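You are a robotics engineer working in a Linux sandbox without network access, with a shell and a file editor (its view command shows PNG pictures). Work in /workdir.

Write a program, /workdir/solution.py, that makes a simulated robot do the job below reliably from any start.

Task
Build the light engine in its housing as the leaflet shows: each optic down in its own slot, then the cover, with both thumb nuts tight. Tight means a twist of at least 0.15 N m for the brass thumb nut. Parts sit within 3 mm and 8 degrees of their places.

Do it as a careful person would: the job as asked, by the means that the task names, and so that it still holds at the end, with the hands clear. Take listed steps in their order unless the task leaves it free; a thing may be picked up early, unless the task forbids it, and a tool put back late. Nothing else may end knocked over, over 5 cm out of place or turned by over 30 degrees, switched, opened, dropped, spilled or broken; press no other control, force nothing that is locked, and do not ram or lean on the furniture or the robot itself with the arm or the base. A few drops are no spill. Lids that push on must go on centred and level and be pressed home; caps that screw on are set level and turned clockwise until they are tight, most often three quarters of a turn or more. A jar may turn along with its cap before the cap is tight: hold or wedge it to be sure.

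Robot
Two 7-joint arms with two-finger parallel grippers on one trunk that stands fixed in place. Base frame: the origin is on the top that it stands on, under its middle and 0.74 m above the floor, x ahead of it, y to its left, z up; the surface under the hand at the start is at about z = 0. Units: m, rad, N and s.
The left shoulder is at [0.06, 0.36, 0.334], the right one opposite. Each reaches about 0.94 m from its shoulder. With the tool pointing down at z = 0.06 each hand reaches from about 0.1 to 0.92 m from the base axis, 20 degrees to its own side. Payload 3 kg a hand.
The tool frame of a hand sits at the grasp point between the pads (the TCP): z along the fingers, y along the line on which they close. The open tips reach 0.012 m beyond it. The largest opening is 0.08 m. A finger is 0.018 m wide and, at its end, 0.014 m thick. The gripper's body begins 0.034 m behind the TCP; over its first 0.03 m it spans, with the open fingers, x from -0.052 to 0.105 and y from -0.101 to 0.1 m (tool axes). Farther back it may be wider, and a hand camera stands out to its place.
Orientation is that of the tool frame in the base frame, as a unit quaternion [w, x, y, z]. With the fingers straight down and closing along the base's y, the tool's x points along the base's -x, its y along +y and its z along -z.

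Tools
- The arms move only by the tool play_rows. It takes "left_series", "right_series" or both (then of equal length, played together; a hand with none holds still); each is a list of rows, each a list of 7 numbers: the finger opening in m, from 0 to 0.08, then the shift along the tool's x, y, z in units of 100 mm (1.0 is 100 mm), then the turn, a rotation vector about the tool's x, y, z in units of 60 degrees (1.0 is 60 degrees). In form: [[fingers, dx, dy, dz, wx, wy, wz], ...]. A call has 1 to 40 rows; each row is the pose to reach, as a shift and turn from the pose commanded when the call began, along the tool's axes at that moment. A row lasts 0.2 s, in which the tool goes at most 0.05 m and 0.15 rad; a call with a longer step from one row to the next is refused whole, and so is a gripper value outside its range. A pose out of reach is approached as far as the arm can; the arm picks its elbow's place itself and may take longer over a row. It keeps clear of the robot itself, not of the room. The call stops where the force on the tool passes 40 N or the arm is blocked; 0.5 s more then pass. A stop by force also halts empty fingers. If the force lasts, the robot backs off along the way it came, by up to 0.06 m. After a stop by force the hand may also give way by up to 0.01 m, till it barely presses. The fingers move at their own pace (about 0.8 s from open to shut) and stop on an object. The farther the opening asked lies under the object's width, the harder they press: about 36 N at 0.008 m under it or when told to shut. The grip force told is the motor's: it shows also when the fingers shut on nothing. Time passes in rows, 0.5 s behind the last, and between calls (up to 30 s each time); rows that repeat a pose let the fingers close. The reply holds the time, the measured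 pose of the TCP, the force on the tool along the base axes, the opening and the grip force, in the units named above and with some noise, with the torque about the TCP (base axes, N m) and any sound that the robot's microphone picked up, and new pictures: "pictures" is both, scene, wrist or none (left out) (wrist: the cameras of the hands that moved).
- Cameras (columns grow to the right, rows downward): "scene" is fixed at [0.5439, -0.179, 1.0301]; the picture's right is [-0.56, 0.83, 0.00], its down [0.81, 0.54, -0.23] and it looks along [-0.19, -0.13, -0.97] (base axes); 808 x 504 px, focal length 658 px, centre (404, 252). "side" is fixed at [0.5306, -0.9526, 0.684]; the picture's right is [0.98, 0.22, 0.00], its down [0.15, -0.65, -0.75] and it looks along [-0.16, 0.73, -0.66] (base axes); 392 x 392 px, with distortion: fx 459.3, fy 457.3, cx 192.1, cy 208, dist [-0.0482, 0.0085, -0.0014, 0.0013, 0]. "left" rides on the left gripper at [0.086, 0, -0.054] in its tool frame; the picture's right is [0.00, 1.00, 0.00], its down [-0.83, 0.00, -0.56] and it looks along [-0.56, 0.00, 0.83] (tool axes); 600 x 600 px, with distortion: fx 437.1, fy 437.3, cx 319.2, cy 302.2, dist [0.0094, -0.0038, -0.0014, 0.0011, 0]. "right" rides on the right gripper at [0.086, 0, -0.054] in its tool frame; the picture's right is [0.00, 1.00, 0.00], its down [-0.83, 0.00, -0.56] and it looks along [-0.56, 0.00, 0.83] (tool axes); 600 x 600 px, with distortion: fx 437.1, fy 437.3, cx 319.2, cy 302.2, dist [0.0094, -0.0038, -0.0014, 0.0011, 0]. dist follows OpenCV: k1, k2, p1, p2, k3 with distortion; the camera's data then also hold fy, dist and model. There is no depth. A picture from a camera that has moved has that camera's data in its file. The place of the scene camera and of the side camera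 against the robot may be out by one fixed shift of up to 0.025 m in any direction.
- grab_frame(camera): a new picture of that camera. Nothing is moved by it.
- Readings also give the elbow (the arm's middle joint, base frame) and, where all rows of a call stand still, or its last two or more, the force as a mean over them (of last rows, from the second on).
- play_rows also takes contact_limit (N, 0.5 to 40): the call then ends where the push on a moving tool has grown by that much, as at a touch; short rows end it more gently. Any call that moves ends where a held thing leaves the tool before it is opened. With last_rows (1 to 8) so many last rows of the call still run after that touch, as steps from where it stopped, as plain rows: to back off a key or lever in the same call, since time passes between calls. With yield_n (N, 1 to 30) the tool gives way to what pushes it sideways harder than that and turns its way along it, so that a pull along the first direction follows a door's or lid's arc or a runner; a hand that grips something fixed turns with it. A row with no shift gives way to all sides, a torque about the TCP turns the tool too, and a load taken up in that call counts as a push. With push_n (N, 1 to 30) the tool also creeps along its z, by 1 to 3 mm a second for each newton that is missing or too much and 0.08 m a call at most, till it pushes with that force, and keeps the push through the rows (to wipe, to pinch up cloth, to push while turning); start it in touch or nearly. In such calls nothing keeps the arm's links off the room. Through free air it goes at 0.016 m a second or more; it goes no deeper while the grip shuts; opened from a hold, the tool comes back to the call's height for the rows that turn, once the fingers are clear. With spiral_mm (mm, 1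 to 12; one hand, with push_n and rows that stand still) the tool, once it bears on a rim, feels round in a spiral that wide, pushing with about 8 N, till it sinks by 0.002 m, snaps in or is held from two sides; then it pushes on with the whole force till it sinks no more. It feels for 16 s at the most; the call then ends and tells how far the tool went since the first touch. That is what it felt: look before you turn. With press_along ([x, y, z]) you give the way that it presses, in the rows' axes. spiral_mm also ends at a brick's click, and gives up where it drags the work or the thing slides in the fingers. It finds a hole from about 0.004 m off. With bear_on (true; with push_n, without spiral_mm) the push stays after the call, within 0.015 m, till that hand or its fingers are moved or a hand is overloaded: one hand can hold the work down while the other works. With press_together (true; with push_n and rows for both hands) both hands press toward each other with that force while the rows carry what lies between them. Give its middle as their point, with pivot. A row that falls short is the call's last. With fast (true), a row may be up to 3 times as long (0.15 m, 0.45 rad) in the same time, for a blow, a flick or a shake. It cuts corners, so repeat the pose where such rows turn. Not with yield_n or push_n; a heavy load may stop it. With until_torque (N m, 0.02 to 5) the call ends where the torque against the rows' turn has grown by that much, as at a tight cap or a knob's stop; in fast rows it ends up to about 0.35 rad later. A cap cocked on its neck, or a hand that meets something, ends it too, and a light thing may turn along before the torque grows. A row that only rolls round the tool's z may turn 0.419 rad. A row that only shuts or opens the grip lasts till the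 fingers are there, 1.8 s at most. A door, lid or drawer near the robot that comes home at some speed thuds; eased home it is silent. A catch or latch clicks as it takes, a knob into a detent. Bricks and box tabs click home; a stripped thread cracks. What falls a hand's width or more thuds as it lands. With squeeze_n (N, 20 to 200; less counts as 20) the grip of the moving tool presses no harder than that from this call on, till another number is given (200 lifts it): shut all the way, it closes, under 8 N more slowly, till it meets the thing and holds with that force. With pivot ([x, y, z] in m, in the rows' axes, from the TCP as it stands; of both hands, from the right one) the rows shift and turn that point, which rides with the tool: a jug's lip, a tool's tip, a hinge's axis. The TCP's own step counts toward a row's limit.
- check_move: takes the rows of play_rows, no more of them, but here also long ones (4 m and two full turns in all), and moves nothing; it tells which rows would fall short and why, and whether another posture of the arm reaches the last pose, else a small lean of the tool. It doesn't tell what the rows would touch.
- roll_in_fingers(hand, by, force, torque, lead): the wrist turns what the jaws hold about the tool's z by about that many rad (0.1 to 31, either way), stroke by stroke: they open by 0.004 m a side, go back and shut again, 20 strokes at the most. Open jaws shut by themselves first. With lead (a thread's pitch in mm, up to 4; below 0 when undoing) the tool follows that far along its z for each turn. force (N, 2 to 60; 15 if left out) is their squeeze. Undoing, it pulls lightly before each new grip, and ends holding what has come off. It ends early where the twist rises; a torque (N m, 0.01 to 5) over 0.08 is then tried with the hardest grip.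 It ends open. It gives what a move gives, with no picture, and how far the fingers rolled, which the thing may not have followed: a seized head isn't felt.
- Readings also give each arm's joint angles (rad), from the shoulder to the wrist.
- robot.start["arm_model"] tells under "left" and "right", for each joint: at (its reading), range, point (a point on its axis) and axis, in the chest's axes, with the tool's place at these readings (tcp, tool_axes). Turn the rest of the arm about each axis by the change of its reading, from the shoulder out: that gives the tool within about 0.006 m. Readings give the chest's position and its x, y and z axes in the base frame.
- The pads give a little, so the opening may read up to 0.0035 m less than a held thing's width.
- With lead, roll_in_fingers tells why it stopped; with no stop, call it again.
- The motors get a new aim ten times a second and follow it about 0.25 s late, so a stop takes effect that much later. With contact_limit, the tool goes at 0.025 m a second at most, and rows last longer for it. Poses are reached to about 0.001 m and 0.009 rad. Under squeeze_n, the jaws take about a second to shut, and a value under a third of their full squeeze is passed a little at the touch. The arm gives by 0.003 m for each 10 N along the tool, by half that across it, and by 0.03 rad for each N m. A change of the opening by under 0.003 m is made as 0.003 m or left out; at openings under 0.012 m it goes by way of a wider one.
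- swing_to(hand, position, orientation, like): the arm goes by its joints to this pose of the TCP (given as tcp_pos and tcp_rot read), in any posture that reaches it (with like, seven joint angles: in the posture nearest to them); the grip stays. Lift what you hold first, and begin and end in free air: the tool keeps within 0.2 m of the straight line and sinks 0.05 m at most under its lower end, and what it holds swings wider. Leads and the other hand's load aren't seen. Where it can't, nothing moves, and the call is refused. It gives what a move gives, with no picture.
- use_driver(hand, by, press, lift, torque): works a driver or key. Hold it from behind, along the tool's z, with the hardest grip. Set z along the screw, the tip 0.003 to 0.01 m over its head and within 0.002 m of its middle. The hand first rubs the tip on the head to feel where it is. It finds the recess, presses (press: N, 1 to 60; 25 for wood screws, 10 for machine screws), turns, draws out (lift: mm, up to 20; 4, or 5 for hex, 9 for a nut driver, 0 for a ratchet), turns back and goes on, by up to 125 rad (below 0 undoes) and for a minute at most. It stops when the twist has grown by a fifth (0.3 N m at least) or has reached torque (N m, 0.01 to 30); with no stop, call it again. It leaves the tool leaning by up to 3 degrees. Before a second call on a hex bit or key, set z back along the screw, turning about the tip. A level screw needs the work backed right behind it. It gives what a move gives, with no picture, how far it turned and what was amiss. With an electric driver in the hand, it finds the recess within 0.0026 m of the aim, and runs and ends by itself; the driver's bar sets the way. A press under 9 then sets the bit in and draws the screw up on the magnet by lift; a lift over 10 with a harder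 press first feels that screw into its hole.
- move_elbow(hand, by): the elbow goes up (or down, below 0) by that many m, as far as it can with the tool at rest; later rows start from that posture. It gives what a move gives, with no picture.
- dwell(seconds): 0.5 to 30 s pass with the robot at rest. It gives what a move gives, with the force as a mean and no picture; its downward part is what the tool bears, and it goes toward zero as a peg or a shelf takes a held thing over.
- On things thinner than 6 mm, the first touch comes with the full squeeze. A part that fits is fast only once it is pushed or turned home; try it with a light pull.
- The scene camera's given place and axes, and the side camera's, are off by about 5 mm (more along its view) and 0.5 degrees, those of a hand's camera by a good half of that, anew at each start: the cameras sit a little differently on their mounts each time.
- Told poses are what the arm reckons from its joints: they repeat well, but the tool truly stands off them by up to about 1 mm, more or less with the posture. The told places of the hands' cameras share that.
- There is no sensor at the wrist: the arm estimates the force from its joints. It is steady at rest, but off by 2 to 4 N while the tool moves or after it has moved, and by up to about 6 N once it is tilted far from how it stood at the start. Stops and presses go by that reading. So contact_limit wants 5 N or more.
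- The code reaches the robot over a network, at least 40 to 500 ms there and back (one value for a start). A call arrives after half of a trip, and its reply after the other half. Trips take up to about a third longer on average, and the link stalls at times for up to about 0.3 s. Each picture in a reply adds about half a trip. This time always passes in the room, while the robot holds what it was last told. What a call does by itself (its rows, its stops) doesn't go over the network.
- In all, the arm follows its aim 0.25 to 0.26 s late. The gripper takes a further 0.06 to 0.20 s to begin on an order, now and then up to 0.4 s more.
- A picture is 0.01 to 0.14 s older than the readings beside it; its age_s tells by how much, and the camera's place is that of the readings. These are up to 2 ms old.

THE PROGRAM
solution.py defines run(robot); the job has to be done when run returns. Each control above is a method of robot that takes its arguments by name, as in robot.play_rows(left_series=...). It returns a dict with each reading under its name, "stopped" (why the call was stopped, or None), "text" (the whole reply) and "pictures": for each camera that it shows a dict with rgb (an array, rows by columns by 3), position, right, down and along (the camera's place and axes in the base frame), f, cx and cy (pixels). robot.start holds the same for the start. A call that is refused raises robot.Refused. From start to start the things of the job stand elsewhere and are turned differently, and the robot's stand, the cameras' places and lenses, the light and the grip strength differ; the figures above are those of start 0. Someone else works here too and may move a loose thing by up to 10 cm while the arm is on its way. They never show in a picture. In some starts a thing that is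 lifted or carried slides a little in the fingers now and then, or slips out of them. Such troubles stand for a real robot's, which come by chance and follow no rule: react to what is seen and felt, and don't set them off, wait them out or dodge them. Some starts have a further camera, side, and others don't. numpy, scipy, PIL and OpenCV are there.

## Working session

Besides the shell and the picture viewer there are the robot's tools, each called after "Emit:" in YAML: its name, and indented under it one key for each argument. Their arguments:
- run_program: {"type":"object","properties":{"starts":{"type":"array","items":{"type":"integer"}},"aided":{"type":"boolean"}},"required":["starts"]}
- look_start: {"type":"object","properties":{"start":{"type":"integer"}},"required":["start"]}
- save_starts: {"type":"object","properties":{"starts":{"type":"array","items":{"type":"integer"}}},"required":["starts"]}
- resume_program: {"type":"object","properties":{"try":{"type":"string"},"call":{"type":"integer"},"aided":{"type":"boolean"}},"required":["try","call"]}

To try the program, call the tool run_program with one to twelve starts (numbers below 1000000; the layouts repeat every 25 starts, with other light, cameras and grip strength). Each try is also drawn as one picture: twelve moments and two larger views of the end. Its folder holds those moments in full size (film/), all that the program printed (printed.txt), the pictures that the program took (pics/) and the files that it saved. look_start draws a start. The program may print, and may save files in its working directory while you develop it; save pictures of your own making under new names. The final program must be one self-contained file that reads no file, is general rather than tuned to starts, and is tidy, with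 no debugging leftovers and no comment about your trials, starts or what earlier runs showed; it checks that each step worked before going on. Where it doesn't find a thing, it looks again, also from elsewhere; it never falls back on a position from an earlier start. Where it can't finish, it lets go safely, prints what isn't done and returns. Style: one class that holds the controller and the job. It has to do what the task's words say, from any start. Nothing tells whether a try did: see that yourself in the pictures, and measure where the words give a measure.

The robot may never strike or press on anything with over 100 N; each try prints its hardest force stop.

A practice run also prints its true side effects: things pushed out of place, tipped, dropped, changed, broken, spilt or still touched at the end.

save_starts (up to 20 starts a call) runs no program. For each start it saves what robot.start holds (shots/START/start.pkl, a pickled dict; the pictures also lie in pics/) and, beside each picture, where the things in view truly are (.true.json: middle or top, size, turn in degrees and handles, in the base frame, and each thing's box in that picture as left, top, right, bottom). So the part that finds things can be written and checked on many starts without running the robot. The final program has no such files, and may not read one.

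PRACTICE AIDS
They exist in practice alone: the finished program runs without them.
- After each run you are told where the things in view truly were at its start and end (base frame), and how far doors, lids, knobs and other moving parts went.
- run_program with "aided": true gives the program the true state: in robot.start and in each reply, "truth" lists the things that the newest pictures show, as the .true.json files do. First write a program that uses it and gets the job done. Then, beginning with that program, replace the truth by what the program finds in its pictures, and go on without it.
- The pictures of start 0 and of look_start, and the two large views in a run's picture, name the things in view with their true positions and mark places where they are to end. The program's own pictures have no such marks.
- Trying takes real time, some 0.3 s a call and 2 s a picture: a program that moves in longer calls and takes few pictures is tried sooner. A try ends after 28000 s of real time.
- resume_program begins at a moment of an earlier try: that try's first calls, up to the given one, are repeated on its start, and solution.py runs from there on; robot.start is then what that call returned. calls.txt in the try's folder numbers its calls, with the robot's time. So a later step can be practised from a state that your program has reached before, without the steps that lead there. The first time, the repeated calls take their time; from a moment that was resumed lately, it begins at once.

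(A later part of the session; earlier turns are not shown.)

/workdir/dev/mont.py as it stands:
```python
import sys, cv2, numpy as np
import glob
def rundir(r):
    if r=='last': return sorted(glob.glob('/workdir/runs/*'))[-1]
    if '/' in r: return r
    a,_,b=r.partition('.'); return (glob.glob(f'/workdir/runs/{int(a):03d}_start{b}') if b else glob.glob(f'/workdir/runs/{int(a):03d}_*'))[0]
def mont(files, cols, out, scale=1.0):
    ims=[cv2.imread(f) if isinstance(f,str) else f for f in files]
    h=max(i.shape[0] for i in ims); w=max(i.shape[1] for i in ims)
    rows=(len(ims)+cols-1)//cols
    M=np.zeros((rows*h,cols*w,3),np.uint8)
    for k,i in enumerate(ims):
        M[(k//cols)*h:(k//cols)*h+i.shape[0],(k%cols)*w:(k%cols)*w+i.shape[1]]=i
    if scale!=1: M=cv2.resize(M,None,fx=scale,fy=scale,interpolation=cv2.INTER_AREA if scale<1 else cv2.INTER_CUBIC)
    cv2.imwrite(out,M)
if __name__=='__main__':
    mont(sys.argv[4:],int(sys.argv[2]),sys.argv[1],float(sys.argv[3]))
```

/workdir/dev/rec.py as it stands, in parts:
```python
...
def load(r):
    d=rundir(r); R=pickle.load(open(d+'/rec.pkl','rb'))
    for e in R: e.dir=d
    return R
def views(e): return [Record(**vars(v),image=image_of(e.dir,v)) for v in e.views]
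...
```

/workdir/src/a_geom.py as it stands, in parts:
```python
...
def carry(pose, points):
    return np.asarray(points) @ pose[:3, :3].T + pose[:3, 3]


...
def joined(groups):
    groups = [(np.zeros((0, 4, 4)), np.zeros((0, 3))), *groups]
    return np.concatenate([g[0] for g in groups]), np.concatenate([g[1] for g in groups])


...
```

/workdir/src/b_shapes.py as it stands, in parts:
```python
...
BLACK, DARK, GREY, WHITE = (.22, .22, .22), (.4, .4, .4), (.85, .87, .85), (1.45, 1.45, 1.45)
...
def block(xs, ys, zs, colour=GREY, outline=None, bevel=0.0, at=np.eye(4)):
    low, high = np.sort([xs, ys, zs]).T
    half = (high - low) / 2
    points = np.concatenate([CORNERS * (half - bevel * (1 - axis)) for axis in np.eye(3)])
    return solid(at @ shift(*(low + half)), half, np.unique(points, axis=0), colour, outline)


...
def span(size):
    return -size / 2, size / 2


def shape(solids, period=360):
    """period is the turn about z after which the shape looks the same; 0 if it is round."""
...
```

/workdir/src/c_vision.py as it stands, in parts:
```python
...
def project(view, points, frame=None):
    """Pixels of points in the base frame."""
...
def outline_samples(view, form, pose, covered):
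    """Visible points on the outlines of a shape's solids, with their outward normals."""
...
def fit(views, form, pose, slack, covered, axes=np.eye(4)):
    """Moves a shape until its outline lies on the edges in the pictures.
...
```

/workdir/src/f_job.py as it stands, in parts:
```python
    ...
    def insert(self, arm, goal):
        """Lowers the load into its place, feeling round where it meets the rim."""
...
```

```bash
cd /workdir && cat src/e_ctrl.py
```

```text
# ---------------------------------------------------------------- controller and job

TOUCH, SQUEEZE = 9.0, 40.0


def without(items, ignored):
    return [item for item in items if all(item is not other for other in ignored)]


class LightEngineBuilder:
    """Keeps a map of the bench, drives the arms through it and does the leaflet's steps."""

    def __init__(self, robot):
        self.robot = robot
        self.arms = [self.new_arm(side) for side in ("left", "right")]
        self.main = self.active = None
        self.housing = self.new_thing("housing", HOUSING)
        self.rack = self.new_thing("rack", RACK)
        self.leaflet = self.new_thing("leaflet", LEAFLET)
        self.parts = [self.new_thing(name, KINDS[name].shape, holder) for name, holder in HOLDERS]
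        self.parts += [self.new_thing(name, KINDS[name].shape)
                       for name in ("cover", "objective", "prism", "nut", "nut")]
        self.things = [self.housing, self.leaflet, self.rack, *self.parts]
        self.note(robot.start)

    def new_arm(self, side):
        model = self.robot.start["arm_model"][side]
        x, y, _ = np.subtract(model["tcp"], model["point"][0])
        return Record(side=side, plain=model["at"], bearing=np.degrees(np.arctan2(y, x)),
                      gap=80.0, load=None, held=None, width=0.0, error=np.eye(4), table=None, calibrated=False,
                      shoulder=1000 * np.add(self.robot.start["chest position"], model["point"][0]),
                      twist=np.degrees(np.mean(model["range"][6])) * np.sign(model["axis"][6][2]))

    @staticmethod
    def new_thing(name, form, holder=None):
        """pose is None while the thing is not found; place is set once it is built in."""
        return Record(name=name, form=form, holder=holder, pose=None, place=None)

    # -------- the map

    def clutter(self, *ignored):
        things = without(self.things, [*ignored, *(arm.load for arm in self.arms)])
        return joined(boxes_of(thing.form, thing.pose) for thing in things if thing.pose is not None)

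    def body(self, *ignored):
        return joined([boxes_of(MAST, np.eye(4)),
                       *(boxes_of(ARM_BASE, shift(*arm.shoulder[:2])) for arm in self.arms),
                       *(arm_boxes(arm, arm.pose, 80, arm.elbow) for arm in without(self.arms, ignored))])

    def bounds(self):
        return joined([] if self.housing.pose is None else [boxes_of(OUT_OF_BOUNDS, self.housing.pose)])

    def room(self, arm, *ignored):
        """Gives a function that tells the least gap around the arm and its load at a pose."""
        things, body = joined([self.clutter(*ignored), self.bounds()]), self.body(arm, *ignored)

        def gap_at(pose, gap, load=None, held=None):
            frames, halves = boxes_of(hand_shape(gap), pose)
            loads = [boxes_of(load.form, shift(z=-sag) @ pose @ held) for sag in (0, SLIDE) if load]
            hand = joined([(frames, halves), *loads])
            return min(clearance(joined([hand, link_boxes(arm, pose)]), things, 15),
                       clearance(hand, body, 18) - 3, lowest(frames[FINGER_BOXES:], halves[FINGER_BOXES:]))

        return gap_at

    # -------- moving

    def note(self, reply):
        for arm in self.arms:
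            w, *xyz = reply[f"{arm.side}_tcp_rot"]
            arm.pose = shift(*1000 * np.array(reply[f"{arm.side}_tcp_pos"]))
            arm.pose[:3, :3] = Rotation.from_quat([*xyz, w]).as_matrix()
            arm.opening = 1000 * reply[f"{arm.side}_finger_gap"]
            arm.elbow = 1000 * np.array(reply[f"{arm.side}_elbow"])
            arm.joints = reply[f"{arm.side}_joint angles"]
            arm.force = np.array(reply[f"{arm.side}_wrist_force"])  #DEV
        return reply

    @staticmethod
    def series(arm, poses):
        rows, spin = [], np.zeros(3)
        for pose in poses:
            step = step_of(inv(arm.pose) @ pose)
            spin = min(step[3:], step[3:] - 360 * unit(step[3:]), key=lambda same: norm(same - spin))
            rows.append(np.r_[arm.gap / 1000, step[:3] / 100, spin / 60].tolist())
        return {f"{arm.side}_series": rows}

    def play(self, arm, poses, **options):
        """Runs through the poses and comes to rest; tells whether nothing stopped the arm."""
        for first in range(0, len(poses), 30):
            some = poses[first:first + 30]
            rows = between(arm.pose, some[0]) + some[1:] + some[-1:]
            stopped = len(rows) > 40 or self.note(self.robot.play_rows(**self.series(arm, rows), **options))["stopped"]
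            if arm.load and (arm.opening < arm.width - 3.5 or "left the tool" in str(stopped)):
                raise RuntimeError(f"the {arm.load.name} slipped out of the fingers")
            if stopped:
                return False
        return True

    def glide(self, arm, goal, pace=20.0, **options):
        return self.play(arm, between(arm.pose, goal, pace), **options)

    def set_gap(self, arm, gap, **options):
        arm.gap = float(np.clip(gap, 0, 80))
        self.play(arm, [arm.pose] * 2, **options)

    def in_reach(self, arm, *legs):
        """Asks the robot whether it can follow these lists of poses."""
        every = sum(map(len, legs)) // (38 - len(legs)) + 1
        poses = [pose for leg in legs for pose in leg[::-every][::-1]]
        try:
            return "fall short" not in self.robot.check_move(**self.series(arm, poses))["text"]
        except self.robot.Refused:
            return False

    def way_to(self, arm, goal):
        gap_at = self.room(arm)
        return route(arm, arm.pose, goal, lambda pose: gap_at(pose, round(arm.opening), arm.load, arm.held))

    def travel(self, arm, goal):
        way = self.way_to(arm, goal)
        return bool(way) and self.in_reach(arm, way) and self.play(arm, way) and distance(arm.pose, goal) < 8

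    def unwind(self, arm):
        """Brings an arm whose elbow has wandered round back to its plain posture."""
        if abs(arm.joints[2]) < 1 and norm(arm.elbow - posture(arm, arm.pose).elbow) < 130:
            return
        log("unwind", arm.joints, arm.elbow - posture(arm, arm.pose).elbow)  #DEV
        with suppress(self.robot.Refused):
            self.note(self.robot.move_elbow(hand=arm.side, by=.1))
        rest = from_polar(arm, (arm.bearing, 420, 380, -arm.twist, 0, 0))
        if self.travel(arm, rest):
            with suppress(self.robot.Refused):
                self.note(self.robot.swing_to(
                    hand=arm.side, position=(rest[:3, 3] / 1000).tolist(), like=arm.plain,
                    orientation=np.roll(Rotation.from_matrix(rest[:3, :3]).as_quat(), 1).tolist()))
        log("unwound", arm.joints, inv(rest) @ arm.pose)  #DEV

    def park(self, arm):
        """Takes an arm up and as far to its own side as the bounds allow."""
        gap_at = self.room(arm)
        for bearing in np.sign(arm.shoulder[1]) * np.arange(60, -90, -10):
            goal = from_polar(arm, (bearing, 330, 560, -arm.twist, 0, 0))
            if gap_at(goal, 80) >= 15 and (distance(arm.pose, goal) < 8 or self.travel(arm, goal)):
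                return

    def take_over(self, arm):
        if self.active is not arm:
            self.active = arm
            self.park(self.other(arm))

    def other(self, arm):
        return self.arms[arm is self.arms[0]]

    # -------- seeing

    def view_of(self, picture, arm=None):
        told = shift(*1000 * np.array(picture["position"]))
        axes = np.transpose([picture["right"], picture["down"], picture["along"]])
        told[:3, :3] = Rotation.from_matrix(axes).as_matrix()
        view = Record(image=np.asarray(picture["rgb"], np.float32), told=told, frame=told,
                      fx=picture["f"], fy=picture.get("fy", picture["f"]), cx=picture["cx"], cy=picture["cy"],
                      dist=picture.get("dist", [0] * 5), robot=self.body(arm))
        if arm:
            frames, halves = boxes_of(hand_shape(round(arm.opening)), arm.pose)
            view.robot = joined([view.robot, (frames[:FINGER_BOXES], halves[:FINGER_BOXES])])
            view.frame = told @ arm.error
        view.table = table_colour(view, joined([view.robot, self.clutter(), self.bounds()]))
        if arm:
            arm.table = view.table = view.table if arm.table is None else arm.table
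        return view

    def look(self, arm):
        return self.view_of(self.robot.grab_frame(camera=arm.side)["pictures"][arm.side], arm)

    def look_at(self, arm, target, range_, tilt=CAMERA_TILT, twist=None):
        """Takes a picture of a point, from as near the wished tilt and twist as is free."""
        twist = polar(arm, arm.pose)[3] if twist is None else twist
        gap_at, choices = self.room(arm), []
        for heading, lean in product(range(0, 360, 30), (0, -17, 17, -34)):
            pose = camera_pose(target, heading, tilt + lean, range_)
            safe = self.leaflet.pose is not None or pose[2, 3] > 290
            if safe and strain(arm, pose) < .5 and gap_at(pose, 80) >= 15:
                choices.append((abs(polar(arm, pose)[3] - twist) + 4 * abs(lean) + 100 * strain(arm, pose), pose))
        for _, pose in sorted(choices, key=lambda choice: choice[0])[:5]:
            self.take_over(arm)
            if self.travel(arm, pose):
                return self.look(arm)
        return None

    def seek(self, view, thing, centre, radius):
        """Seeks a thing that stands on the bench; if the picture shows it, the map is updated."""
        form, covered, best = self.form_of(thing), self.clutter(thing, *self.riders(thing)), 0
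        slack = (4, 4, 0, 0, 0, 3 if form.period else 0)
        guesses = detect(view, form, centre, radius, joined([covered, view.robot, self.bounds()]))
        for (likeness, pose), flip in product(guesses, (0, 180) if thing.name == "objective" else (0,)):
            if likeness > .4:
                found = fit([view], form, pose @ turn("z", flip), slack, covered)
                log("seek", thing.name, likeness, found.support, found.count, ps(found.pose))  #DEV
                if found.support > .55 and found.support + likeness > max(best, 1.3):
                    best = found.support + likeness
                    self.put(thing, found.pose)
        return best > 0

    def riders(self, thing):
        return [part for part in self.parts if thing is self.rack and part.holder is not None]

    def form_of(self, thing):
        loads = [piece for part in self.riders(thing) for piece in plate_solids(part.name, part.holder)]
        return shape(thing.form.solids + loads) if loads else thing.form

    def put(self, thing, pose):
        thing.pose = pose
        for part in self.riders(thing):
            part.pose = None if pose is None else pose @ part.holder

    def missing(self):
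        return [thing for thing in self.things if thing.pose is None and thing.holder is None]

    def search(self, near):
        """Looks over the bench, beginning near a point, until nothing is missing."""
        spots = carry(self.housing.pose, [(x, y, 0) for x in (-600, -340, -80, 180) for y in (-110, 190)])
        for spot in sorted(spots, key=lambda spot: norm(spot - near)):
            if not self.missing():
                return
            view = self.look_at(self.main, spot, 470) or self.look_at(self.other(self.main), spot, 470)
            for thing in self.missing() if view else ():
                self.seek(view, thing, spot, 300)

    def find_housing(self):
        for arm in self.arms:
            self.travel(arm, from_polar(arm, (polar(arm, arm.pose)[0], 330, 560, -arm.twist, 0, 0)))
        middle = np.array([350.0, 0, 0])
        for camera in ("scene", "side"):
            if camera in self.robot.start["pictures"]:
                view = self.view_of(self.robot.grab_frame(camera=camera)["pictures"][camera])
                if self.seek(view, self.housing, middle, 600):
                    break
        else:
            if not any(self.seek(self.look(arm), self.housing, middle, 600) for arm in self.arms):
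                raise RuntimeError("the housing is not to be seen")
        self.main = min(self.arms, key=lambda arm: norm(arm.shoulder - self.housing.pose[:3, 3]))
        middle = carry(self.housing.pose, HOUSING.middle)
        for twist in (None, -60, 60):
            view = self.look_at(self.main, middle, 470, twist=twist)
            if view and self.seek(view, self.housing, middle, 120):
                return
        raise RuntimeError("the housing does not show from nearby")

    def find_leaflet(self):
        views = []
        for twist in (0, -60, 60):
            for x in (-170, 130):
                views += filter(None, [self.look_at(self.main, carry(self.housing.pose, (x, 170, 0)), 470, 17, twist)])
            if views:
                found = fit(views, LEAFLET, detect_leaflet(views, self.housing.pose), (5, 5, 3, 0, 0, 1.5), self.clutter())
                log("leaflet", len(views), found.support, found.count, inv(self.housing.pose) @ found.pose)  #DEV
                if found.support > .4:
                    self.leaflet.pose = found.pose
                    return
        raise RuntimeError("the leaflet is not to be seen")

    def calibrate(self, arm):
        """Finds how the hand's camera sits on its mount, from views all round the housing."""
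        doubt = np.array([3, 3, 4, .3, .3, .3, 30, 30, 1, .1, .1, 3])
        start, errors, matches = self.housing.pose, np.zeros(12), []

        def misses(guess):
            mount, pose = nudge(guess[:6]), start @ nudge(guess[6:])
            return np.concatenate([guess / doubt] + [
                .5 * np.sum((project(m.view, carry(pose, m.points), m.view.told @ mount) - m.pixels) * m.normals, 1)
                for m in matches])

        for twist, tilt, range_ in ((-110, 10, 300), (-110, 0, 180), (-45, 34, 200), (0, 0, 180),
                                    (45, 34, 280), (110, 0, 180), (110, 30, 220)):
            view = self.look_at(arm, carry(start, (-20, 40, FLOOR)), range_, tilt, twist)
            if not view:
                continue
            slack = (1, 1, 1, .3, .3, .3) if len(matches) > 3 else (3, 3, 3, .3, .3, .7)
            found = fit([view], HOUSING, start @ nudge(errors[6:]), slack, self.clutter(self.housing))
            if found.support > .6:
                matches += found.matches
                errors = least_squares(misses, errors).x
                arm.error = nudge(errors[:6])
            log("cal", found.support, found.count, errors, 2 * np.std(misses(errors)))  #DEV
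        if len(matches) < 3:
            raise RuntimeError("the housing does not show clearly from close by")
        self.housing.pose, arm.calibrated = start @ nudge(errors[6:]), True
```

```bash
cd /workdir && cat src/f_job.py; cat dev/hooks.py dev/x3.py dev/x2.py; cat build.py
```

```text
    # -------- planning

    def options(self, part, pose, goals, final):
        """The grips that fit both where a part lies and at one of the goals."""
        for arm in self.arms:
            gap_at, twist = self.room(arm, part, *self.arms), polar(arm, arm.pose)[3]
            bother = 10 * (arm is not self.active) + 30 * (not arm.calibrated)
            for grip in grips_of(part, pose, final):
                take = pose @ grip.pose
                cost = bother + grip.cost + effort(arm, take, grip.width + 6, gap_at)
                if cost == np.inf:
                    continue
                start = polar(arm, take)[3:]
                costs = [cost + .01 * abs(start[0] - twist) + effort(arm, goal @ grip.pose, grip.width + 6, gap_at)
                         + .03 * norm(polar(arm, goal @ grip.pose)[3:] - start) for goal in goals]
                for index in np.argsort(costs)[:2]:
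                    if costs[index] < np.inf:
                        yield Record(cost=costs[index], arm=arm, part=part, grip=grip, goal=goals[index], final=final)

    def plan(self, part, goals, final):
        """The easiest option that has free ways to the part and on to its goal."""
        options = self.options(part, part.pose, goals, final) if goals else []
        for plan in sorted(options, key=lambda option: option.cost)[:16]:
            arm, grip = plan.arm, plan.grip
            self.take_over(arm)
            gap_at = self.room(arm, part)
            take, put = part.pose @ grip.pose, plan.goal @ grip.pose
            ready, clear = take @ shift(z=-STAND_OFF), put @ shift(z=-STAND_OFF)
            lifted, hover = shift(z=LIFT) @ take, shift(z=LIFT) @ put
            legs = [self.way_to(arm, ready), between(ready, take), between(take, lifted),
                    route(arm, lifted, hover, lambda pose: gap_at(pose, grip.width, part, inv(grip.pose))),
                    between(hover, put), between(put, clear)]
            log("option", arm.side, part.name, plan.cost, ps(grip.pose), "".join(str(int(bool(leg))) for leg in legs), polar(arm, take).round().astype(int).tolist(), polar(arm, put).round().astype(int).tolist())  #DEV
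            if all(legs) and self.in_reach(arm, *legs):
                plan.way = legs[0]
                plan.spare = 24 if min(gap_at(take, grip.width + wider) for wider in (6, 24)) > 6 else 6
                return plan
        return None

    def free_spots(self, part, rest):
        """Places on the bench, handy for an arm, each with the part's poses that fit there."""
        others = joined([self.clutter(part), self.body(*self.arms), self.bounds()])
        spots = carry(self.housing.pose, list(product(range(-420, 301, 30), range(-180, 241, 30), [0])))
        ranked = []
        for x, y, _ in spots:
            awkward = min(abs(norm((x, y) - arm.shoulder[:2]) - 480) for arm in self.arms)
            free = clearance((shift(x, y, 30)[None], np.full((1, 3), 5)), others, 70)
            ranked.append((.1 * norm((x, y) - self.housing.pose[:2, 3]) + .2 * awkward - free, x, y))
        chosen = [part.pose[:2, 3]]
        for _, *spot in sorted(ranked):
            if all(norm(np.subtract(spot, other)) > 70 for other in chosen) and len(chosen) < 8:
                poses = [level(*spot, 0, yaw) @ rest for yaw in range(0, 360, 30)]
                poses = [pose for pose in poses if clearance(boxes_of(part.form, pose), others) > 15]
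                if poses:
                    chosen.append(spot)
                    yield poses

    def plan_step(self, part, place):
        """Plans to build a part in, or else a move on the bench that leads up to that."""
        goals = likes_of(part, self.housing.pose @ place)

        def plans():
            yield self.plan(part, goals, True)
            loose = [other for other in without(self.parts, [part])
                     if other.place is None and other.holder is None and other.pose is not None]
            if not any(self.options(part, goals[0], goals, True)):
                yield from clearing(loose, goals[0])
            for poses in self.free_spots(part, np.eye(4)):
                yield self.plan(part, [pose for pose in poses if any(self.options(part, pose, goals, True))], False)
            yield from clearing(loose, part.pose)

        def clearing(loose, spot):
            for other in sorted(loose, key=lambda other: distance(other.pose, spot)):
                if clearance(boxes_of(other.form, other.pose), boxes_of(part.form, spot), 100) < 100:
                    yield from (self.plan(other, poses, False) for poses in self.free_spots(other, np.eye(4)))

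        for plan in filter(None, plans()):
            return plan
        raise RuntimeError(f"no hand can get at the {part.name}")

    # -------- handling

    def locate(self, view, part):
        """Measures a part's pose in a picture from close by; tells whether it is still there."""
        slack = (3, 3, 0, 0, 0, 3 if part.form.period else 0)
        if part.holder is not None:
            slack = (.4, .4, 0, 0, 0, .7)
            found = fit([view], self.form_of(self.rack), self.rack.pose, (2, 2, 1, 0, 0, 1),
                        self.clutter(self.rack, *self.riders(self.rack)))
            log("rack", found.support, found.count, found.pose)  #DEV
            self.put(self.rack, found.pose if found.support > .6 else None)
        if part.pose is not None:
            found = fit([view], part.form, part.pose, slack, self.clutter(part))
            log("locate", part.name, found.support, found.count, found.pose, inv(part.pose) @ found.pose)  #DEV
            part.pose = found.pose if found.support > .5 else None
        return part.pose is not None

    def approach(self, plan, part):
        """Goes to the part and makes sure that it is where the plan has it."""
        arm, expected = plan.arm, part.pose
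        arm.gap = 80.0
        if not self.play(arm, plan.way):
            raise RuntimeError(f"the arm was stopped on its way to the {part.name}")
        if not self.locate(self.look(arm), part) or distance(part.pose, expected) > 6:
            raise RuntimeError(f"the {part.name} is not where it was")

    def take(self, plan, part):
        arm, tool = plan.arm, part.pose @ plan.grip.pose
        self.set_gap(arm, plan.grip.width + plan.spare)
        self.glide(arm, tool @ shift(z=-26))
        if self.glide(arm, tool, 3, contact_limit=TOUCH):
            self.set_gap(arm, 0, squeeze_n=SQUEEZE)
        log("gripped", arm.opening, arm.force, inv(tool) @ arm.pose)  #DEV
        if abs(arm.opening - plan.grip.width) > 2.5:
            self.let_go(arm, plan.grip.width + plan.spare)
            raise RuntimeError(f"the fingers did not close on the {part.name}")
        off = step_of(inv(arm.pose) @ tool) * (1, 0, 1, 0, 1, 0)
        arm.load, arm.held, arm.width = part, nudge(off) @ inv(plan.grip.pose), arm.opening
        part.holder = None
        self.glide(arm, shift(z=LIFT) @ arm.pose, 6)

    @staticmethod
    def holds(arm):
        return arm.load is not None and arm.opening > arm.width - 3.5

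    def let_go(self, arm, gap):
        self.set_gap(arm, gap)
        arm.load = arm.held = None
        self.glide(arm, arm.pose @ shift(z=-STAND_OFF), 12)

    def lower(self, arm, goal, rim):
        """Lets the load down on its goal until it touches; gives the height that is left."""
        tool = goal @ inv(arm.held)
        poses = between(arm.pose, shift(z=arm.pose[2, 3] - tool[2, 3]) @ tool, 2)
        for height, pace in ((rim + 2, 2.5), (rim - 3, 1.2), (2, 2.5), (-1, 1.1)):
            if -1 <= height < poses[-1][2, 3] - tool[2, 3]:
                poses += between(poses[-1], shift(z=height) @ tool, pace)
        self.play(arm, poses, contact_limit=TOUCH)
        log("lowered", arm.pose[2, 3] - tool[2, 3], inv(tool) @ arm.pose, arm.force)  #DEV
        return arm.pose[2, 3] - tool[2, 3]

    def wiggle(self, arm, radius):
        """Presses the load down lightly while moving it in small circles."""
        rock = radius * 21 / max(21, arm.load.form.points[:, 0].max())
        centre = shift(*arm.pose[:3, 3])
        poses = [centre @ level(radius * np.cos(1.05 * row), radius * np.sin(1.05 * row), 0, rock * np.sin(.6 * row))
                 @ inv(centre) @ arm.pose for row in range(12)]
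        self.play(arm, poses + [arm.pose], push_n=6, press_along=(-arm.pose[2, :3]).tolist())

    def feel_rim(self, arm, goal, depth):
        """Sets the load on the rim beside its place; that tells how far it has slid in the fingers."""
        self.glide(arm, shift(z=LIFT) @ goal @ inv(arm.held), 6)
        height = self.lower(arm, goal @ shift(y=3.2), depth)
        self.glide(arm, shift(z=5) @ arm.pose, 6)
        return height

    def sight_place(self, arm, goal):
        """Corrects a goal in the housing by how the housing shows from just above it."""
        covered = joined([self.clutter(self.housing), boxes_of(arm.load.form, arm.pose @ arm.held)])
        found = fit([self.look(arm)], HOUSING, self.housing.pose, (.8, .8, .5, 0, 0, .15), covered)
        log("housing", found.support, found.count, inv(goal) @ found.pose @ inv(self.housing.pose) @ goal)  #DEV
        return found.pose @ inv(self.housing.pose) @ goal if found.support > .6 else goal

    def insert(self, arm, goal):
        """Lowers the load into its place, feeling round where it meets the rim."""
        name, depth = arm.load.name, KINDS[arm.load.name].depth
        height = self.lower(arm, goal, depth)
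        rim = max(height, depth - 2)
        if name == "nut":  #DEV
            snap(self); raise KeyError("nut")  #DEV
        for radius in (1, 1.2, 0, 1, 1.7, 2.4):
            if height < rim - depth + 4.5:
                break
            if radius:
                self.wiggle(arm, radius)
            else:
                rim = max(self.feel_rim(arm, goal, depth), depth - 2)
            height = self.lower(arm, goal, depth)
        if height >= rim - depth + 4.5:
            raise RuntimeError(f"the {name} does not go into its place")

    def tighten(self, arm):
        return True

    def check_seat(self, arm, part):
        """Looks whether a part that was let go sits in its place."""
        found = fit([self.look(arm)], part.form, part.pose, (1, 1, 1, 1, 1, 1), self.clutter(part))
        log("DONE", part.name, found.support, found.count, inv(part.pose) @ found.pose)  #DEV

    def move(self, part, place):
        """Builds a part in, or brings it a step nearer to that."""
        self.unwind(self.active)
        plan = self.plan_step(part, place)
        arm, part = plan.arm, plan.part
        if plan.final and not arm.calibrated:
            self.calibrate(arm)
            return
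        self.approach(plan, part)
        self.take(plan, part)
        if not self.travel(arm, shift(z=LIFT) @ plan.goal @ plan.grip.pose):
            raise RuntimeError(f"the arm was stopped while it carried the {part.name}")
        if plan.final:
            self.insert(arm, self.sight_place(arm, plan.goal))
        else:
            self.lower(arm, plan.goal, 0)
        part.pose = plan.goal
        self.let_go(arm, plan.grip.width + 6)
        if plan.final:
            self.check_seat(arm, part)
            part.place = place

    def recover(self, arm):
        if arm.load:
            snap(self)  #DEV
            spot = arm.pose[:3, 3] * (1, 1, 0)  #DEV
            log("LOST", arm.load.name, arm.opening, arm.pose, inv(self.housing.pose) @ arm.pose)  #DEV
            arm.load.pose = None  #DEV
            self.let_go(arm, 80)  #DEV
            for twist, tilt, range_ in ((0, 34, 330), (-100, 10, 220), (0, 10, 220), (100, 10, 220)):  #DEV
                view = self.look_at(arm, spot, range_, tilt, twist)  #DEV
                if view: fit([view], HOUSING, self.housing.pose, (.5, .5, .4, 0, 0, .15), self.clutter(self.housing))  #DEV
            snap(self); raise KeyError("lost")  #DEV

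    def do_step(self, name, place):
        part = next(part for part in self.parts if part.name == name and part.place is None)
        trouble = RuntimeError(f"the {name} was moved too often")
        for _ in range(6):
            try:
                if part.pose is None:
                    self.search(self.active.pose[:3, 3])
                if part.pose is None:
                    raise KeyError(f"the {name} is not to be found")
                self.move(part, place)
            except RuntimeError as setback:
                log("SETBACK", setback)  #DEV
                trouble = setback
                self.recover(self.active)
            if part.place is not None:
                return
        raise trouble

    def survey(self):
        self.find_housing()
        self.find_leaflet()
        self.calibrate(self.main)
        self.search(carry(self.housing.pose, (-60, 190, 0)))
        for t in self.things:  #DEV
            if t.holder is None: log("MAP", t.name, t.pose)  #DEV

    def build(self):
        self.survey()
        for name, place in STEPS:
            log("STEP", name); snap(self)  #DEV
            self.do_step(name, place)
        snap(self)  #DEV


def run(robot):
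    LightEngineBuilder(robot).build()


# ---- development hooks
import pickle as _pk, time as _tm, traceback as _tb
_REC = []; _N = Record(calls=0, pic=0, t=0.0, t0=_tm.process_time(), checks=0)
_LOG = open("log.txt", "w")
def _f(a):
    if isinstance(a, (float, np.floating)): return "%.2f" % a
    if isinstance(a, np.ndarray): return ps(a) if a.shape == (4, 4) else "[" + " ".join("%.2f" % x for x in a.ravel()) + "]"
    return str(a)
def log(*a):
    _LOG.write("%d %s\n" % (_N.calls, " ".join(map(_f, a)))); _LOG.flush()
def ps(T):
    e = Rotation.from_matrix(T[:3, :3]).as_euler('xyz', degrees=True); return '[%.2f %.2f %.2f | %.2f %.2f %.2f]' % (*T[:3, 3], *e)
def _slim(v):
    return Record(**{k: x for k, x in vars(v).items() if k != "image"})
_fit0, _detect0, _view0 = fit, detect, LightEngineBuilder.view_of
def _name(form):
    for n, k in KINDS.items():
        if k.shape is form: return n
    return "housing" if form is HOUSING else "leaflet" if form is LEAFLET else "rack"
def fit(views, form, pose, slack, covered, axes=np.eye(4)):
    r = _fit0(views, form, pose, slack, covered, axes)
    _REC.append(Record(op="fit", call=views[-1].call, name=_name(form), views=[_slim(v) for v in views], form=form if _name(form) == "rack" else None, pose=pose, slack=slack, covered=tuple(c.astype(np.float32) for c in covered), axes=axes, out=r.pose, support=r.support, count=r.count))
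    return r
def detect(view, form, centre, radius, covered, *a):
    r = _detect0(view, form, centre, radius, covered, *a)
    _REC.append(Record(op="detect", call=view.call, name=_name(form), views=[_slim(view)], form=form if _name(form) == "rack" else None, centre=centre, radius=radius, covered=tuple(c.astype(np.float32) for c in covered), args=a, out=r))
    return r
def _view(self, picture, arm=None):
    v = _view0(self, picture, arm); v.call = _N.calls; v.tool = arm.pose if arm else None
    return v
LightEngineBuilder.view_of = _view
class _Spy:
    def __init__(s, r): s.r = r; s.start = r.start; s.Refused = r.Refused
    def __getattr__(s, n):
        def call(**k):
            _N.calls += 1
            try: r = getattr(s.r, n)(**k)
            except s.r.Refused as e:
                log("REFUSED", n, str(e)[:200]); raise
            if r.get("stopped"): log("STOP", "touch" if "as much as was asked" in r["stopped"] else r["stopped"])
            if n == "check_move" and "short" in r["text"]: log("short", r["text"][r["text"].find("("):][:120])
            if n == "roll_in_fingers": log("roll", k, {a: b for a, b in r.items() if a not in s.start})
            elif n != "check_move" and n != "grab_frame":
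                x = {a: b for a, b in r.items() if a not in s.start and "mean" not in a and "so far" not in a and "allow" not in a and "stopped in" not in a}
                if x: log("extra", x)
            _N.t = r.get("time", _N.t)
            return r
        return call
_SNAP = {}
def snap(b):
    forms = [t.form for t in b.things]
    for t in b.things: t.form = None
    _SNAP[_N.calls] = _pk.dumps({k: v for k, v in vars(b).items() if k != "robot"})
    for t, f in zip(b.things, forms): t.form = f
def restore(b, blob):
    import zlib, base64
    vars(b).update(_pk.loads(zlib.decompress(base64.b85decode(blob))))
    for t in b.things: t.form = KINDS[t.name].shape if t.name in KINDS else {"housing": HOUSING, "rack": RACK, "leaflet": LEAFLET}[t.name]
    b.note(b.robot.dwell(seconds=.5))
def run(robot):
    b = LightEngineBuilder(_Spy(robot))
    try: DEV_MAIN(b) if "DEV_MAIN" in globals() else b.build()
    except Exception: log("CRASH", _tb.format_exc()); print(_tb.format_exc().splitlines()[-1])
    log("END sim", _N.t, "cpu", _tm.process_time() - _N.t0)
    _pk.dump(_SNAP, open("snap.pkl", "wb"))
    _pk.dump(_REC, open("rec.pkl", "wb"))
def DEV_MAIN(b):
    b.survey()
    for name, place in STEPS[15:]:
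        log("STEP", name); snap(b)
        b.do_step(name, place)
def DEV_MAIN(b):
    arm=b.arms[1]; arm.gap=0; P=arm.pose.copy()@shift(.2,.3,0); b.look(arm)
    def wig(aim,n,r,w,z=0,k0=0): return [shift(z=z)@aim@nudge([r*np.cos(1.05*k),r*np.sin(1.05*k),0,0,0,w*np.sin(.6*k)]) for k in range(k0,k0+n)]+[shift(z=z)@aim]
    for mode in 'cab':
      for x,y,w in ((0,0,1),(0,0,-1),(-1,0,.5),(0,1,-.5),(1,-1,.5),(-1.7,0,0)):
        b.glide(arm,shift(z=P[2,3]+4-arm.pose[2,3])@arm.pose,3)
        aim=P@nudge([x,y,0,0,0,w]); b.glide(arm,shift(z=4)@aim)
        ok=b.glide(arm,shift(z=-4)@aim,1.2,contact_limit=9); z0=step_of(inv(P)@arm.pose)[2]; t=_N.t
        aim=aim@shift(z=z0)
        if mode=='a': r=b.play(arm,wig(aim,12,1,1),push_n=6)
        if mode=='b': r=b.play(arm,[arm.pose]*2,push_n=10,spiral_mm=3)
        if mode=='c': r=b.play(arm,wig(aim,12,1,1,-3))
        log("T",mode,x,y,w,z0,r,step_of(inv(P)@arm.pose)[[0,1,2,5]],arm.force,_N.t-t)
      b.look(arm)
import sys,glob,re
mode=sys.argv[1] if len(sys.argv)>1 else 'dev'
s=''.join(open(f).read() for f in sorted(glob.glob('/workdir/src/[a-z]_*.py')))
if mode=='final': s=''.join(l for l in s.splitlines(True) if '#DEV' not in l)
else:
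    s+=open('/workdir/dev/hooks.py').read()
    for f in sys.argv[2:]: s+=open(f).read()
compile(s,'solution.py','exec'); open('/workdir/solution.py','w').write(s); print(len(s.splitlines()),'lines')
```

```bash
cd /workdir && cat dev/rec.py dev/full.py dev/lg.sh; W=200 dev/lg.sh 015.7 "" 85 130; ls runs/015_start7/pics | tail -8
```

```text
import sys; sys.path.insert(0,'/workdir/dev')
from off import *
from mont import rundir
_idx={}
def image_of(d,v):
    if d not in _idx: _idx[d]=[(f,np.array(json.load(open(f))['position'])*1e3) for f in sorted(glob.glob(d+'/pics/*.json'),key=lambda f:int(f.split('/')[-1].split('_')[0]))]
    c=[f for f,p in _idx[d] if norm(p-v.told[:3,3])<.01 and '/000_' not in f]
    if len(c)>1 and hasattr(v,'sum'): c=[f for f in c if int(cv2.imread(f[:-5]+'.png').sum())==v.sum] or c
    return cv2.imread(c[0][:-5]+'.png')[...,::-1].astype(np.float32)
def load(r):
    d=rundir(r); R=pickle.load(open(d+'/rec.pkl','rb'))
    for e in R: e.dir=d
    return R
def views(e): return [Record(**vars(v),image=image_of(e.dir,v)) for v in e.views]
def form(e): return KINDS[e.name].shape if e.name in KINDS else {'housing':HOUSING,'leaflet':LEAFLET}.get(e.name,e.form)
def crop(e,pose=None,size=400,f=None):
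    v=views(e)[-1]; f=f or form(e); pose=e.out if pose is None else pose
    px=project(v,carry(pose,f.points)).clip(0,v.image.shape[1::-1]); c=(px.min(0)+px.max(0))/2; h=max(np.ptp(px,axis=0).max()*.65,30); z=size/2/h
    M=np.array([[z,0,size/2-z*c[0]],[0,z,size/2-z*c[1]]]); im=cv2.warpAffine((255*(v.image[...,::-1]/255)**.8).clip(0,255).astype(np.uint8),M,(size,size),flags=cv2.INTER_CUBIC)
    for p in outline_samples(v,f,pose,joined([e.covered,v.robot])).pixels: cv2.circle(im,tuple(np.round((M[:,:2]@p+M[:,2])*4).astype(int).tolist()),3,(0,255,0),-1,8,2)
    im=im[::-1,::-1].copy(); cv2.putText(im,f"{e.dir.split('/')[-1]}:{e.call} {e.name} {getattr(e,'support',0):.2f}",(3,14),0,.5,(0,255,255),1); return im
if __name__=='__main__':
    # rec.py run cols size call[:name] ...
    R=load(sys.argv[1]); ims=[]
    for a in sys.argv[4:]:
        c,_,n=a.partition(':'); es=[e for e in R if e.op=='fit' and e.call==int(c) and (n in e.name if n else e.name not in('housing','rack'))]
        ims.append(crop(es[-1],size=int(sys.argv[3])))
    mont(ims,int(sys.argv[2]),'/workdir/view/m1.png')
import sys; sys.path.insert(0,'/workdir/dev')
from rec import *
# full.py cols scale run:call[:n] ...   (n = no overlay)
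ims=[]
for a in sys.argv[3:]:
    r,c,*n=a.split(':'); e=[e for e in load(r) if e.op=='fit' and e.call==int(c)][-1]; v=views(e)[-1]; v.image=270*(v.image/255)**.65
    im=draw(v,[] if n else [(form(e),e.out)])[::-1,::-1].copy(); cv2.putText(im,a,(3,14),0,.5,(0,255,255),1); ims.append(im)
mont(ims,int(sys.argv[1]),'/workdir/view/m1.png',float(sys.argv[2]))
#!/bin/bash
# lg.sh run.start regex [from] [to]
d=$(python3 -c "import sys; sys.path.insert(0,'/workdir/dev'); from mont import rundir; print(rundir('$1'))")
grep -E "^[0-9]+ ($2)" $d/log.txt | awk -v a=${3:-0} -v b=${4:-99999} '$1>=a && $1<=b' | sed -E 's/-?\b0\.00\b/0/g' | cut -c1-${W:-170}
85 locate objective 0.93 240 [275.20 -361.82 0 | 0 0 3.08] [0.51 -0.34 0 | 0 0 0.34]
89 gripped 33.50 [-0.40 -2.40 0.70] [-0.64 0.36 0.38 | 0.04 -0.04 0.30]
93 housing 0.96 216 [-0.32 -0.20 -0.22 | 0 0 0]
94 lowered -0.15 [0.05 0.53 0.14 | -0.10 0.01 0.09] [1.00 -1.80 3.70]
97 DONE objective 1.00 210 [-0.09 -0.54 -0.14 | 0.20 0.02 -0.11]
97 STEP cover
97 option left cover 19.46 [-26.00 0 18.00 | 180.00 0 0] 111111 [-74, 415, 18, -21, 0, 0] [-60, 660, 69, 60, 0, 0]
100 locate cover 0.84 566 [195.41 -22.26 0 | 0 0 40.30] [0.22 -0.28 0 | 0 0 0.24]
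104 gripped 9.70 [1.30 0.20 4.50] [-0.45 -0.36 -1.10 | 0.07 0.15 0.06]
108 housing 0.99 156 [0.04 0.08 0.02 | 0 0 0.09]
109 lowered 0.45 [-0.56 0.45 -0.46 | 0.07 -0.08 0.13] [-0.10 -0.30 3.40]
112 DONE cover 0.76 397 [-0.52 0.83 -0.10 | -1.07 0.04 -0.06]
112 STEP nut
112 option left nut 14.94 [0 0 15.00 | 180.00 0 180.00] 111111 [-72, 563, 15, 129, 0, 0] [-65, 493, 70, 125, 0, 0]
115 locate nut 0.86 146 [230.60 -177.45 0 | 0 0 11.25] [0.08 -0.53 0 | 0 0 0]
119 gripped 22.40 [-0.40 -0.30 0.30] [0.40 -0.48 -0.30 | 0.08 0.35 -0.23]
123 housing 1.00 31 [-0.30 0.06 -0.22 | 0 0 0]
124 STOP touch
124 lowered 4.85 [-0.22 -0.12 -4.85 | 0.17 0.03 0.06] [-0.10 0.40 1.70]
124 CRASH Traceback (most recent call last):
124 END sim 187.80 cpu 16.97
130_left.json
130_left.png
135_left.json
135_left.png
138_left.json
138_left.png
147_left.json
147_left.png
```

```bash
cd /workdir && python3 dev/full.py 2 1.3 015.7:100:n 015.7:112:n
```

```text
(no output)
```

View /workdir/view/m1.png

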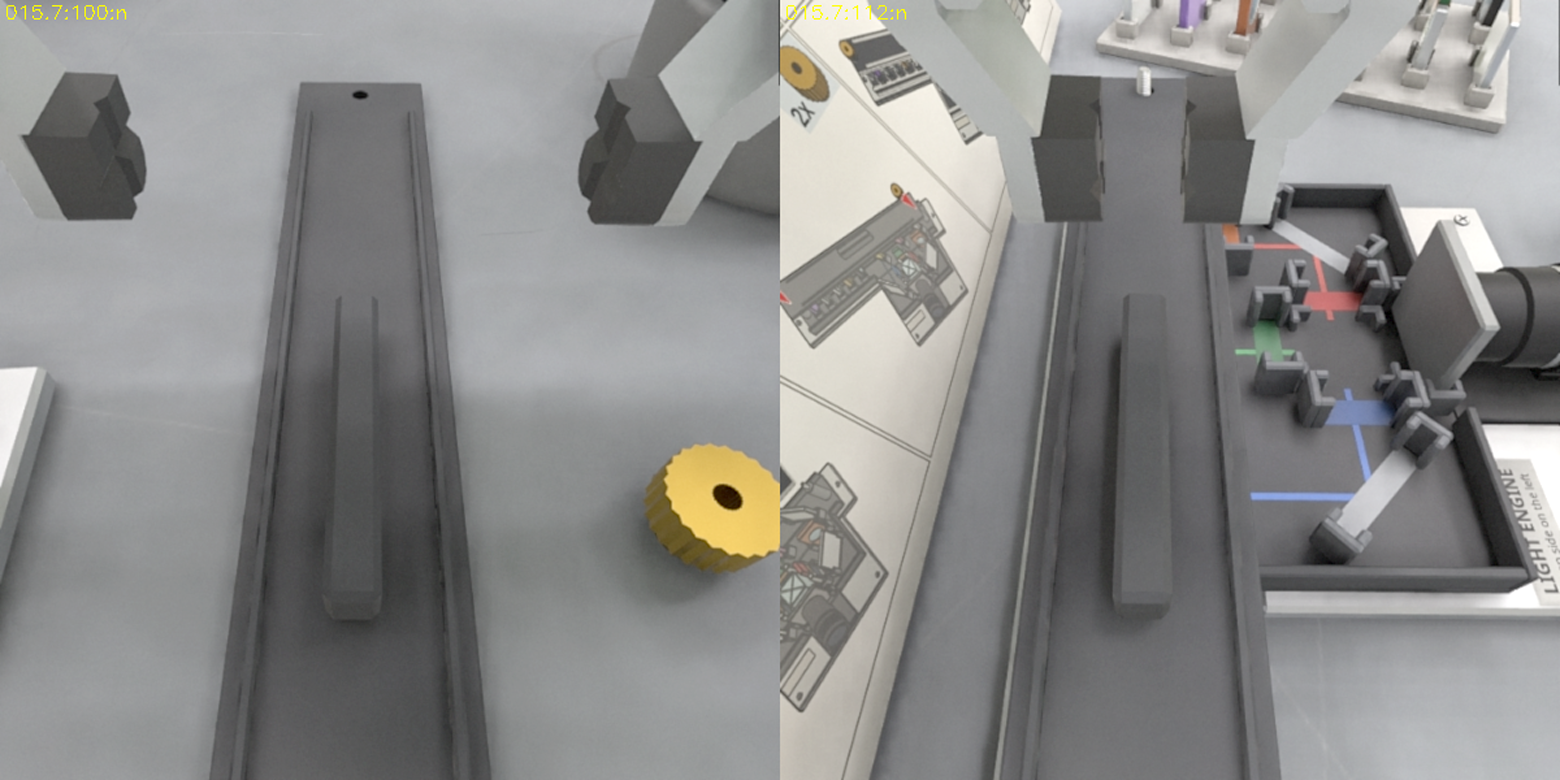

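```bash
cd /workdir && W=200 dev/lg.sh 015.2 "" 100 170 | grep -A12 "STEP cover" | head -20; cat > dev/t9.py <<'EOF'
import sys; sys.path.insert(0,'/workdir/dev')
from rec import *
es=[e for r in ('015.7','015.2') for e in load(r) if e.op=='fit' and e.name=='cover' and e.views[-1].frame[2,3]<250]
print([(e.dir[-8:],e.call) for e in es])
vs=[(e,views(e)) for e in es[:4]]
for L,Wd,H in product((70,),(8,9,10),(16,18,20,22)):
    f=shape([block(span(316), span(46), (0, 4), DARK),block(span(L), span(Wd), (4, H), DARK, "plain", 1.2)],180)
    print(L,Wd,H,[round(fit(v,f,e.out,(.1,.1,0,0,0,.01),e.covered).support,2) for e,v in vs])
EOF
python3 dev/t9.py
```

```text
[('5_start7', 100), ('5_start7', 112), ('5_start2', 81), ('5_start2', 89), ('5_start2', 97), ('5_start2', 105), ('5_start2', 113), ('5_start2', 121)]
70 8 16 [np.float64(0.47), np.float64(0.45), np.float64(0.48), np.float64(0.45)]
70 8 18 [np.float64(0.47), np.float64(0.46), np.float64(0.53), np.float64(0.51)]
70 8 20 [np.float64(0.46), np.float64(0.47), np.float64(0.52), np.float64(0.46)]
70 8 22 [np.float64(0.5), np.float64(0.53), np.float64(0.5), np.float64(0.48)]
70 9 16 [np.float64(0.78), np.float64(0.85), np.float64(0.55), np.float64(0.7)]
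70 9 18 [np.float64(0.43), np.float64(0.68), np.float64(0.42), np.float64(0.48)]
70 9 20 [np.float64(0.36), np.float64(0.49), np.float64(0.5), np.float64(0.33)]
70 9 22 [np.float64(0.37), np.float64(0.45), np.float64(0.45), np.float64(0.4)]
70 10 16 [np.float64(0.64), np.float64(0.51), np.float64(0.77), np.float64(0.82)]
70 10 18 [np.float64(0.69), np.float64(0.87), np.float64(0.84), np.float64(0.87)]
70 10 20 [np.float64(0.67), np.float64(0.88), np.float64(0.85), np.float64(0.83)]
70 10 22 [np.float64(0.69), np.float64(0.83), np.float64(0.79), np.float64(0.81)]
```

```bash
cd /workdir && W=200 dev/lg.sh 015.2 "" 76 90; cat > dev/t9.py <<'EOF'
import sys; sys.path.insert(0,'/workdir/dev')
from rec import *
es=[e for r in ('015.7','015.2') for e in load(r) if e.op=='fit' and e.name=='cover' and e.views[-1].frame[2,3]<250]
ims=[]
for e in (es[0],es[1],es[2]):
    v=views(e)[-1]
    f=shape([block(span(70), span(10), (4, 18), DARK, "plain", 1.2)]+[block(span(260),(s*17,s*19),(4,6),DARK,"plain") for s in (-1,1)],180)
    for end in (-1,1):
        c=project(v,carry(e.out,(35*end,0,11))); z=3.2; size=500
        M=np.array([[z,0,size/2-z*c[0]],[0,z,200-z*c[1]]]); g=v.image[...,::-1]; im=cv2.warpAffine(g,M,(size,400),flags=cv2.INTER_CUBIC); m=np.median(im); im=((im-m)*4+128).clip(0,255).astype(np.uint8)
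        for p in outline_samples(v,f,e.out,joined([])).pixels: cv2.circle(im,tuple(np.round((M[:,:2]@p+M[:,2])*4).astype(int).tolist()),3,(0,255,0),-1,8,2)
        ims.append(im[::-1,::-1].copy())
mont(ims[::2]+ims[1::2],3,'/workdir/view/m1.png')
EOF
python3 dev/t9.py
```

```text
78 DONE objective 0.84 224 [-0.03 -1.21 1.47 | -1.37 -0.17 -0.37]
78 STEP cover
78 option right cover 26.61 [26.00 0 18.00 | 180.00 -15.00 180.00] 111111 [64, 412, 18, -77, 8, 13] [24, 362, 68, -114, 14, 5]
81 locate cover 0.76 465 [215.45 -3.07 0 | 0 0 31.88] [-1.22 0.36 0 | 0 0 0.03]
84 STOP touch
84 gripped 32.30 [0.10 -0.50 0.70] [0.13 -0.24 -2.97 | -0.11 0.03 0.01]
86 SETBACK the fingers did not close on the cover
86 option right cover 26.24 [26.00 0 18.00 | -180.00 -15.00 -180.00] 111111 [64, 411, 18, -78, 8, 13] [24, 362, 68, -114, 14, 5]
89 locate cover 0.79 465 [215.60 -3.23 0 | 0 0 31.87] [0.05 -0.21 0 | 0 0 -0.02]
```

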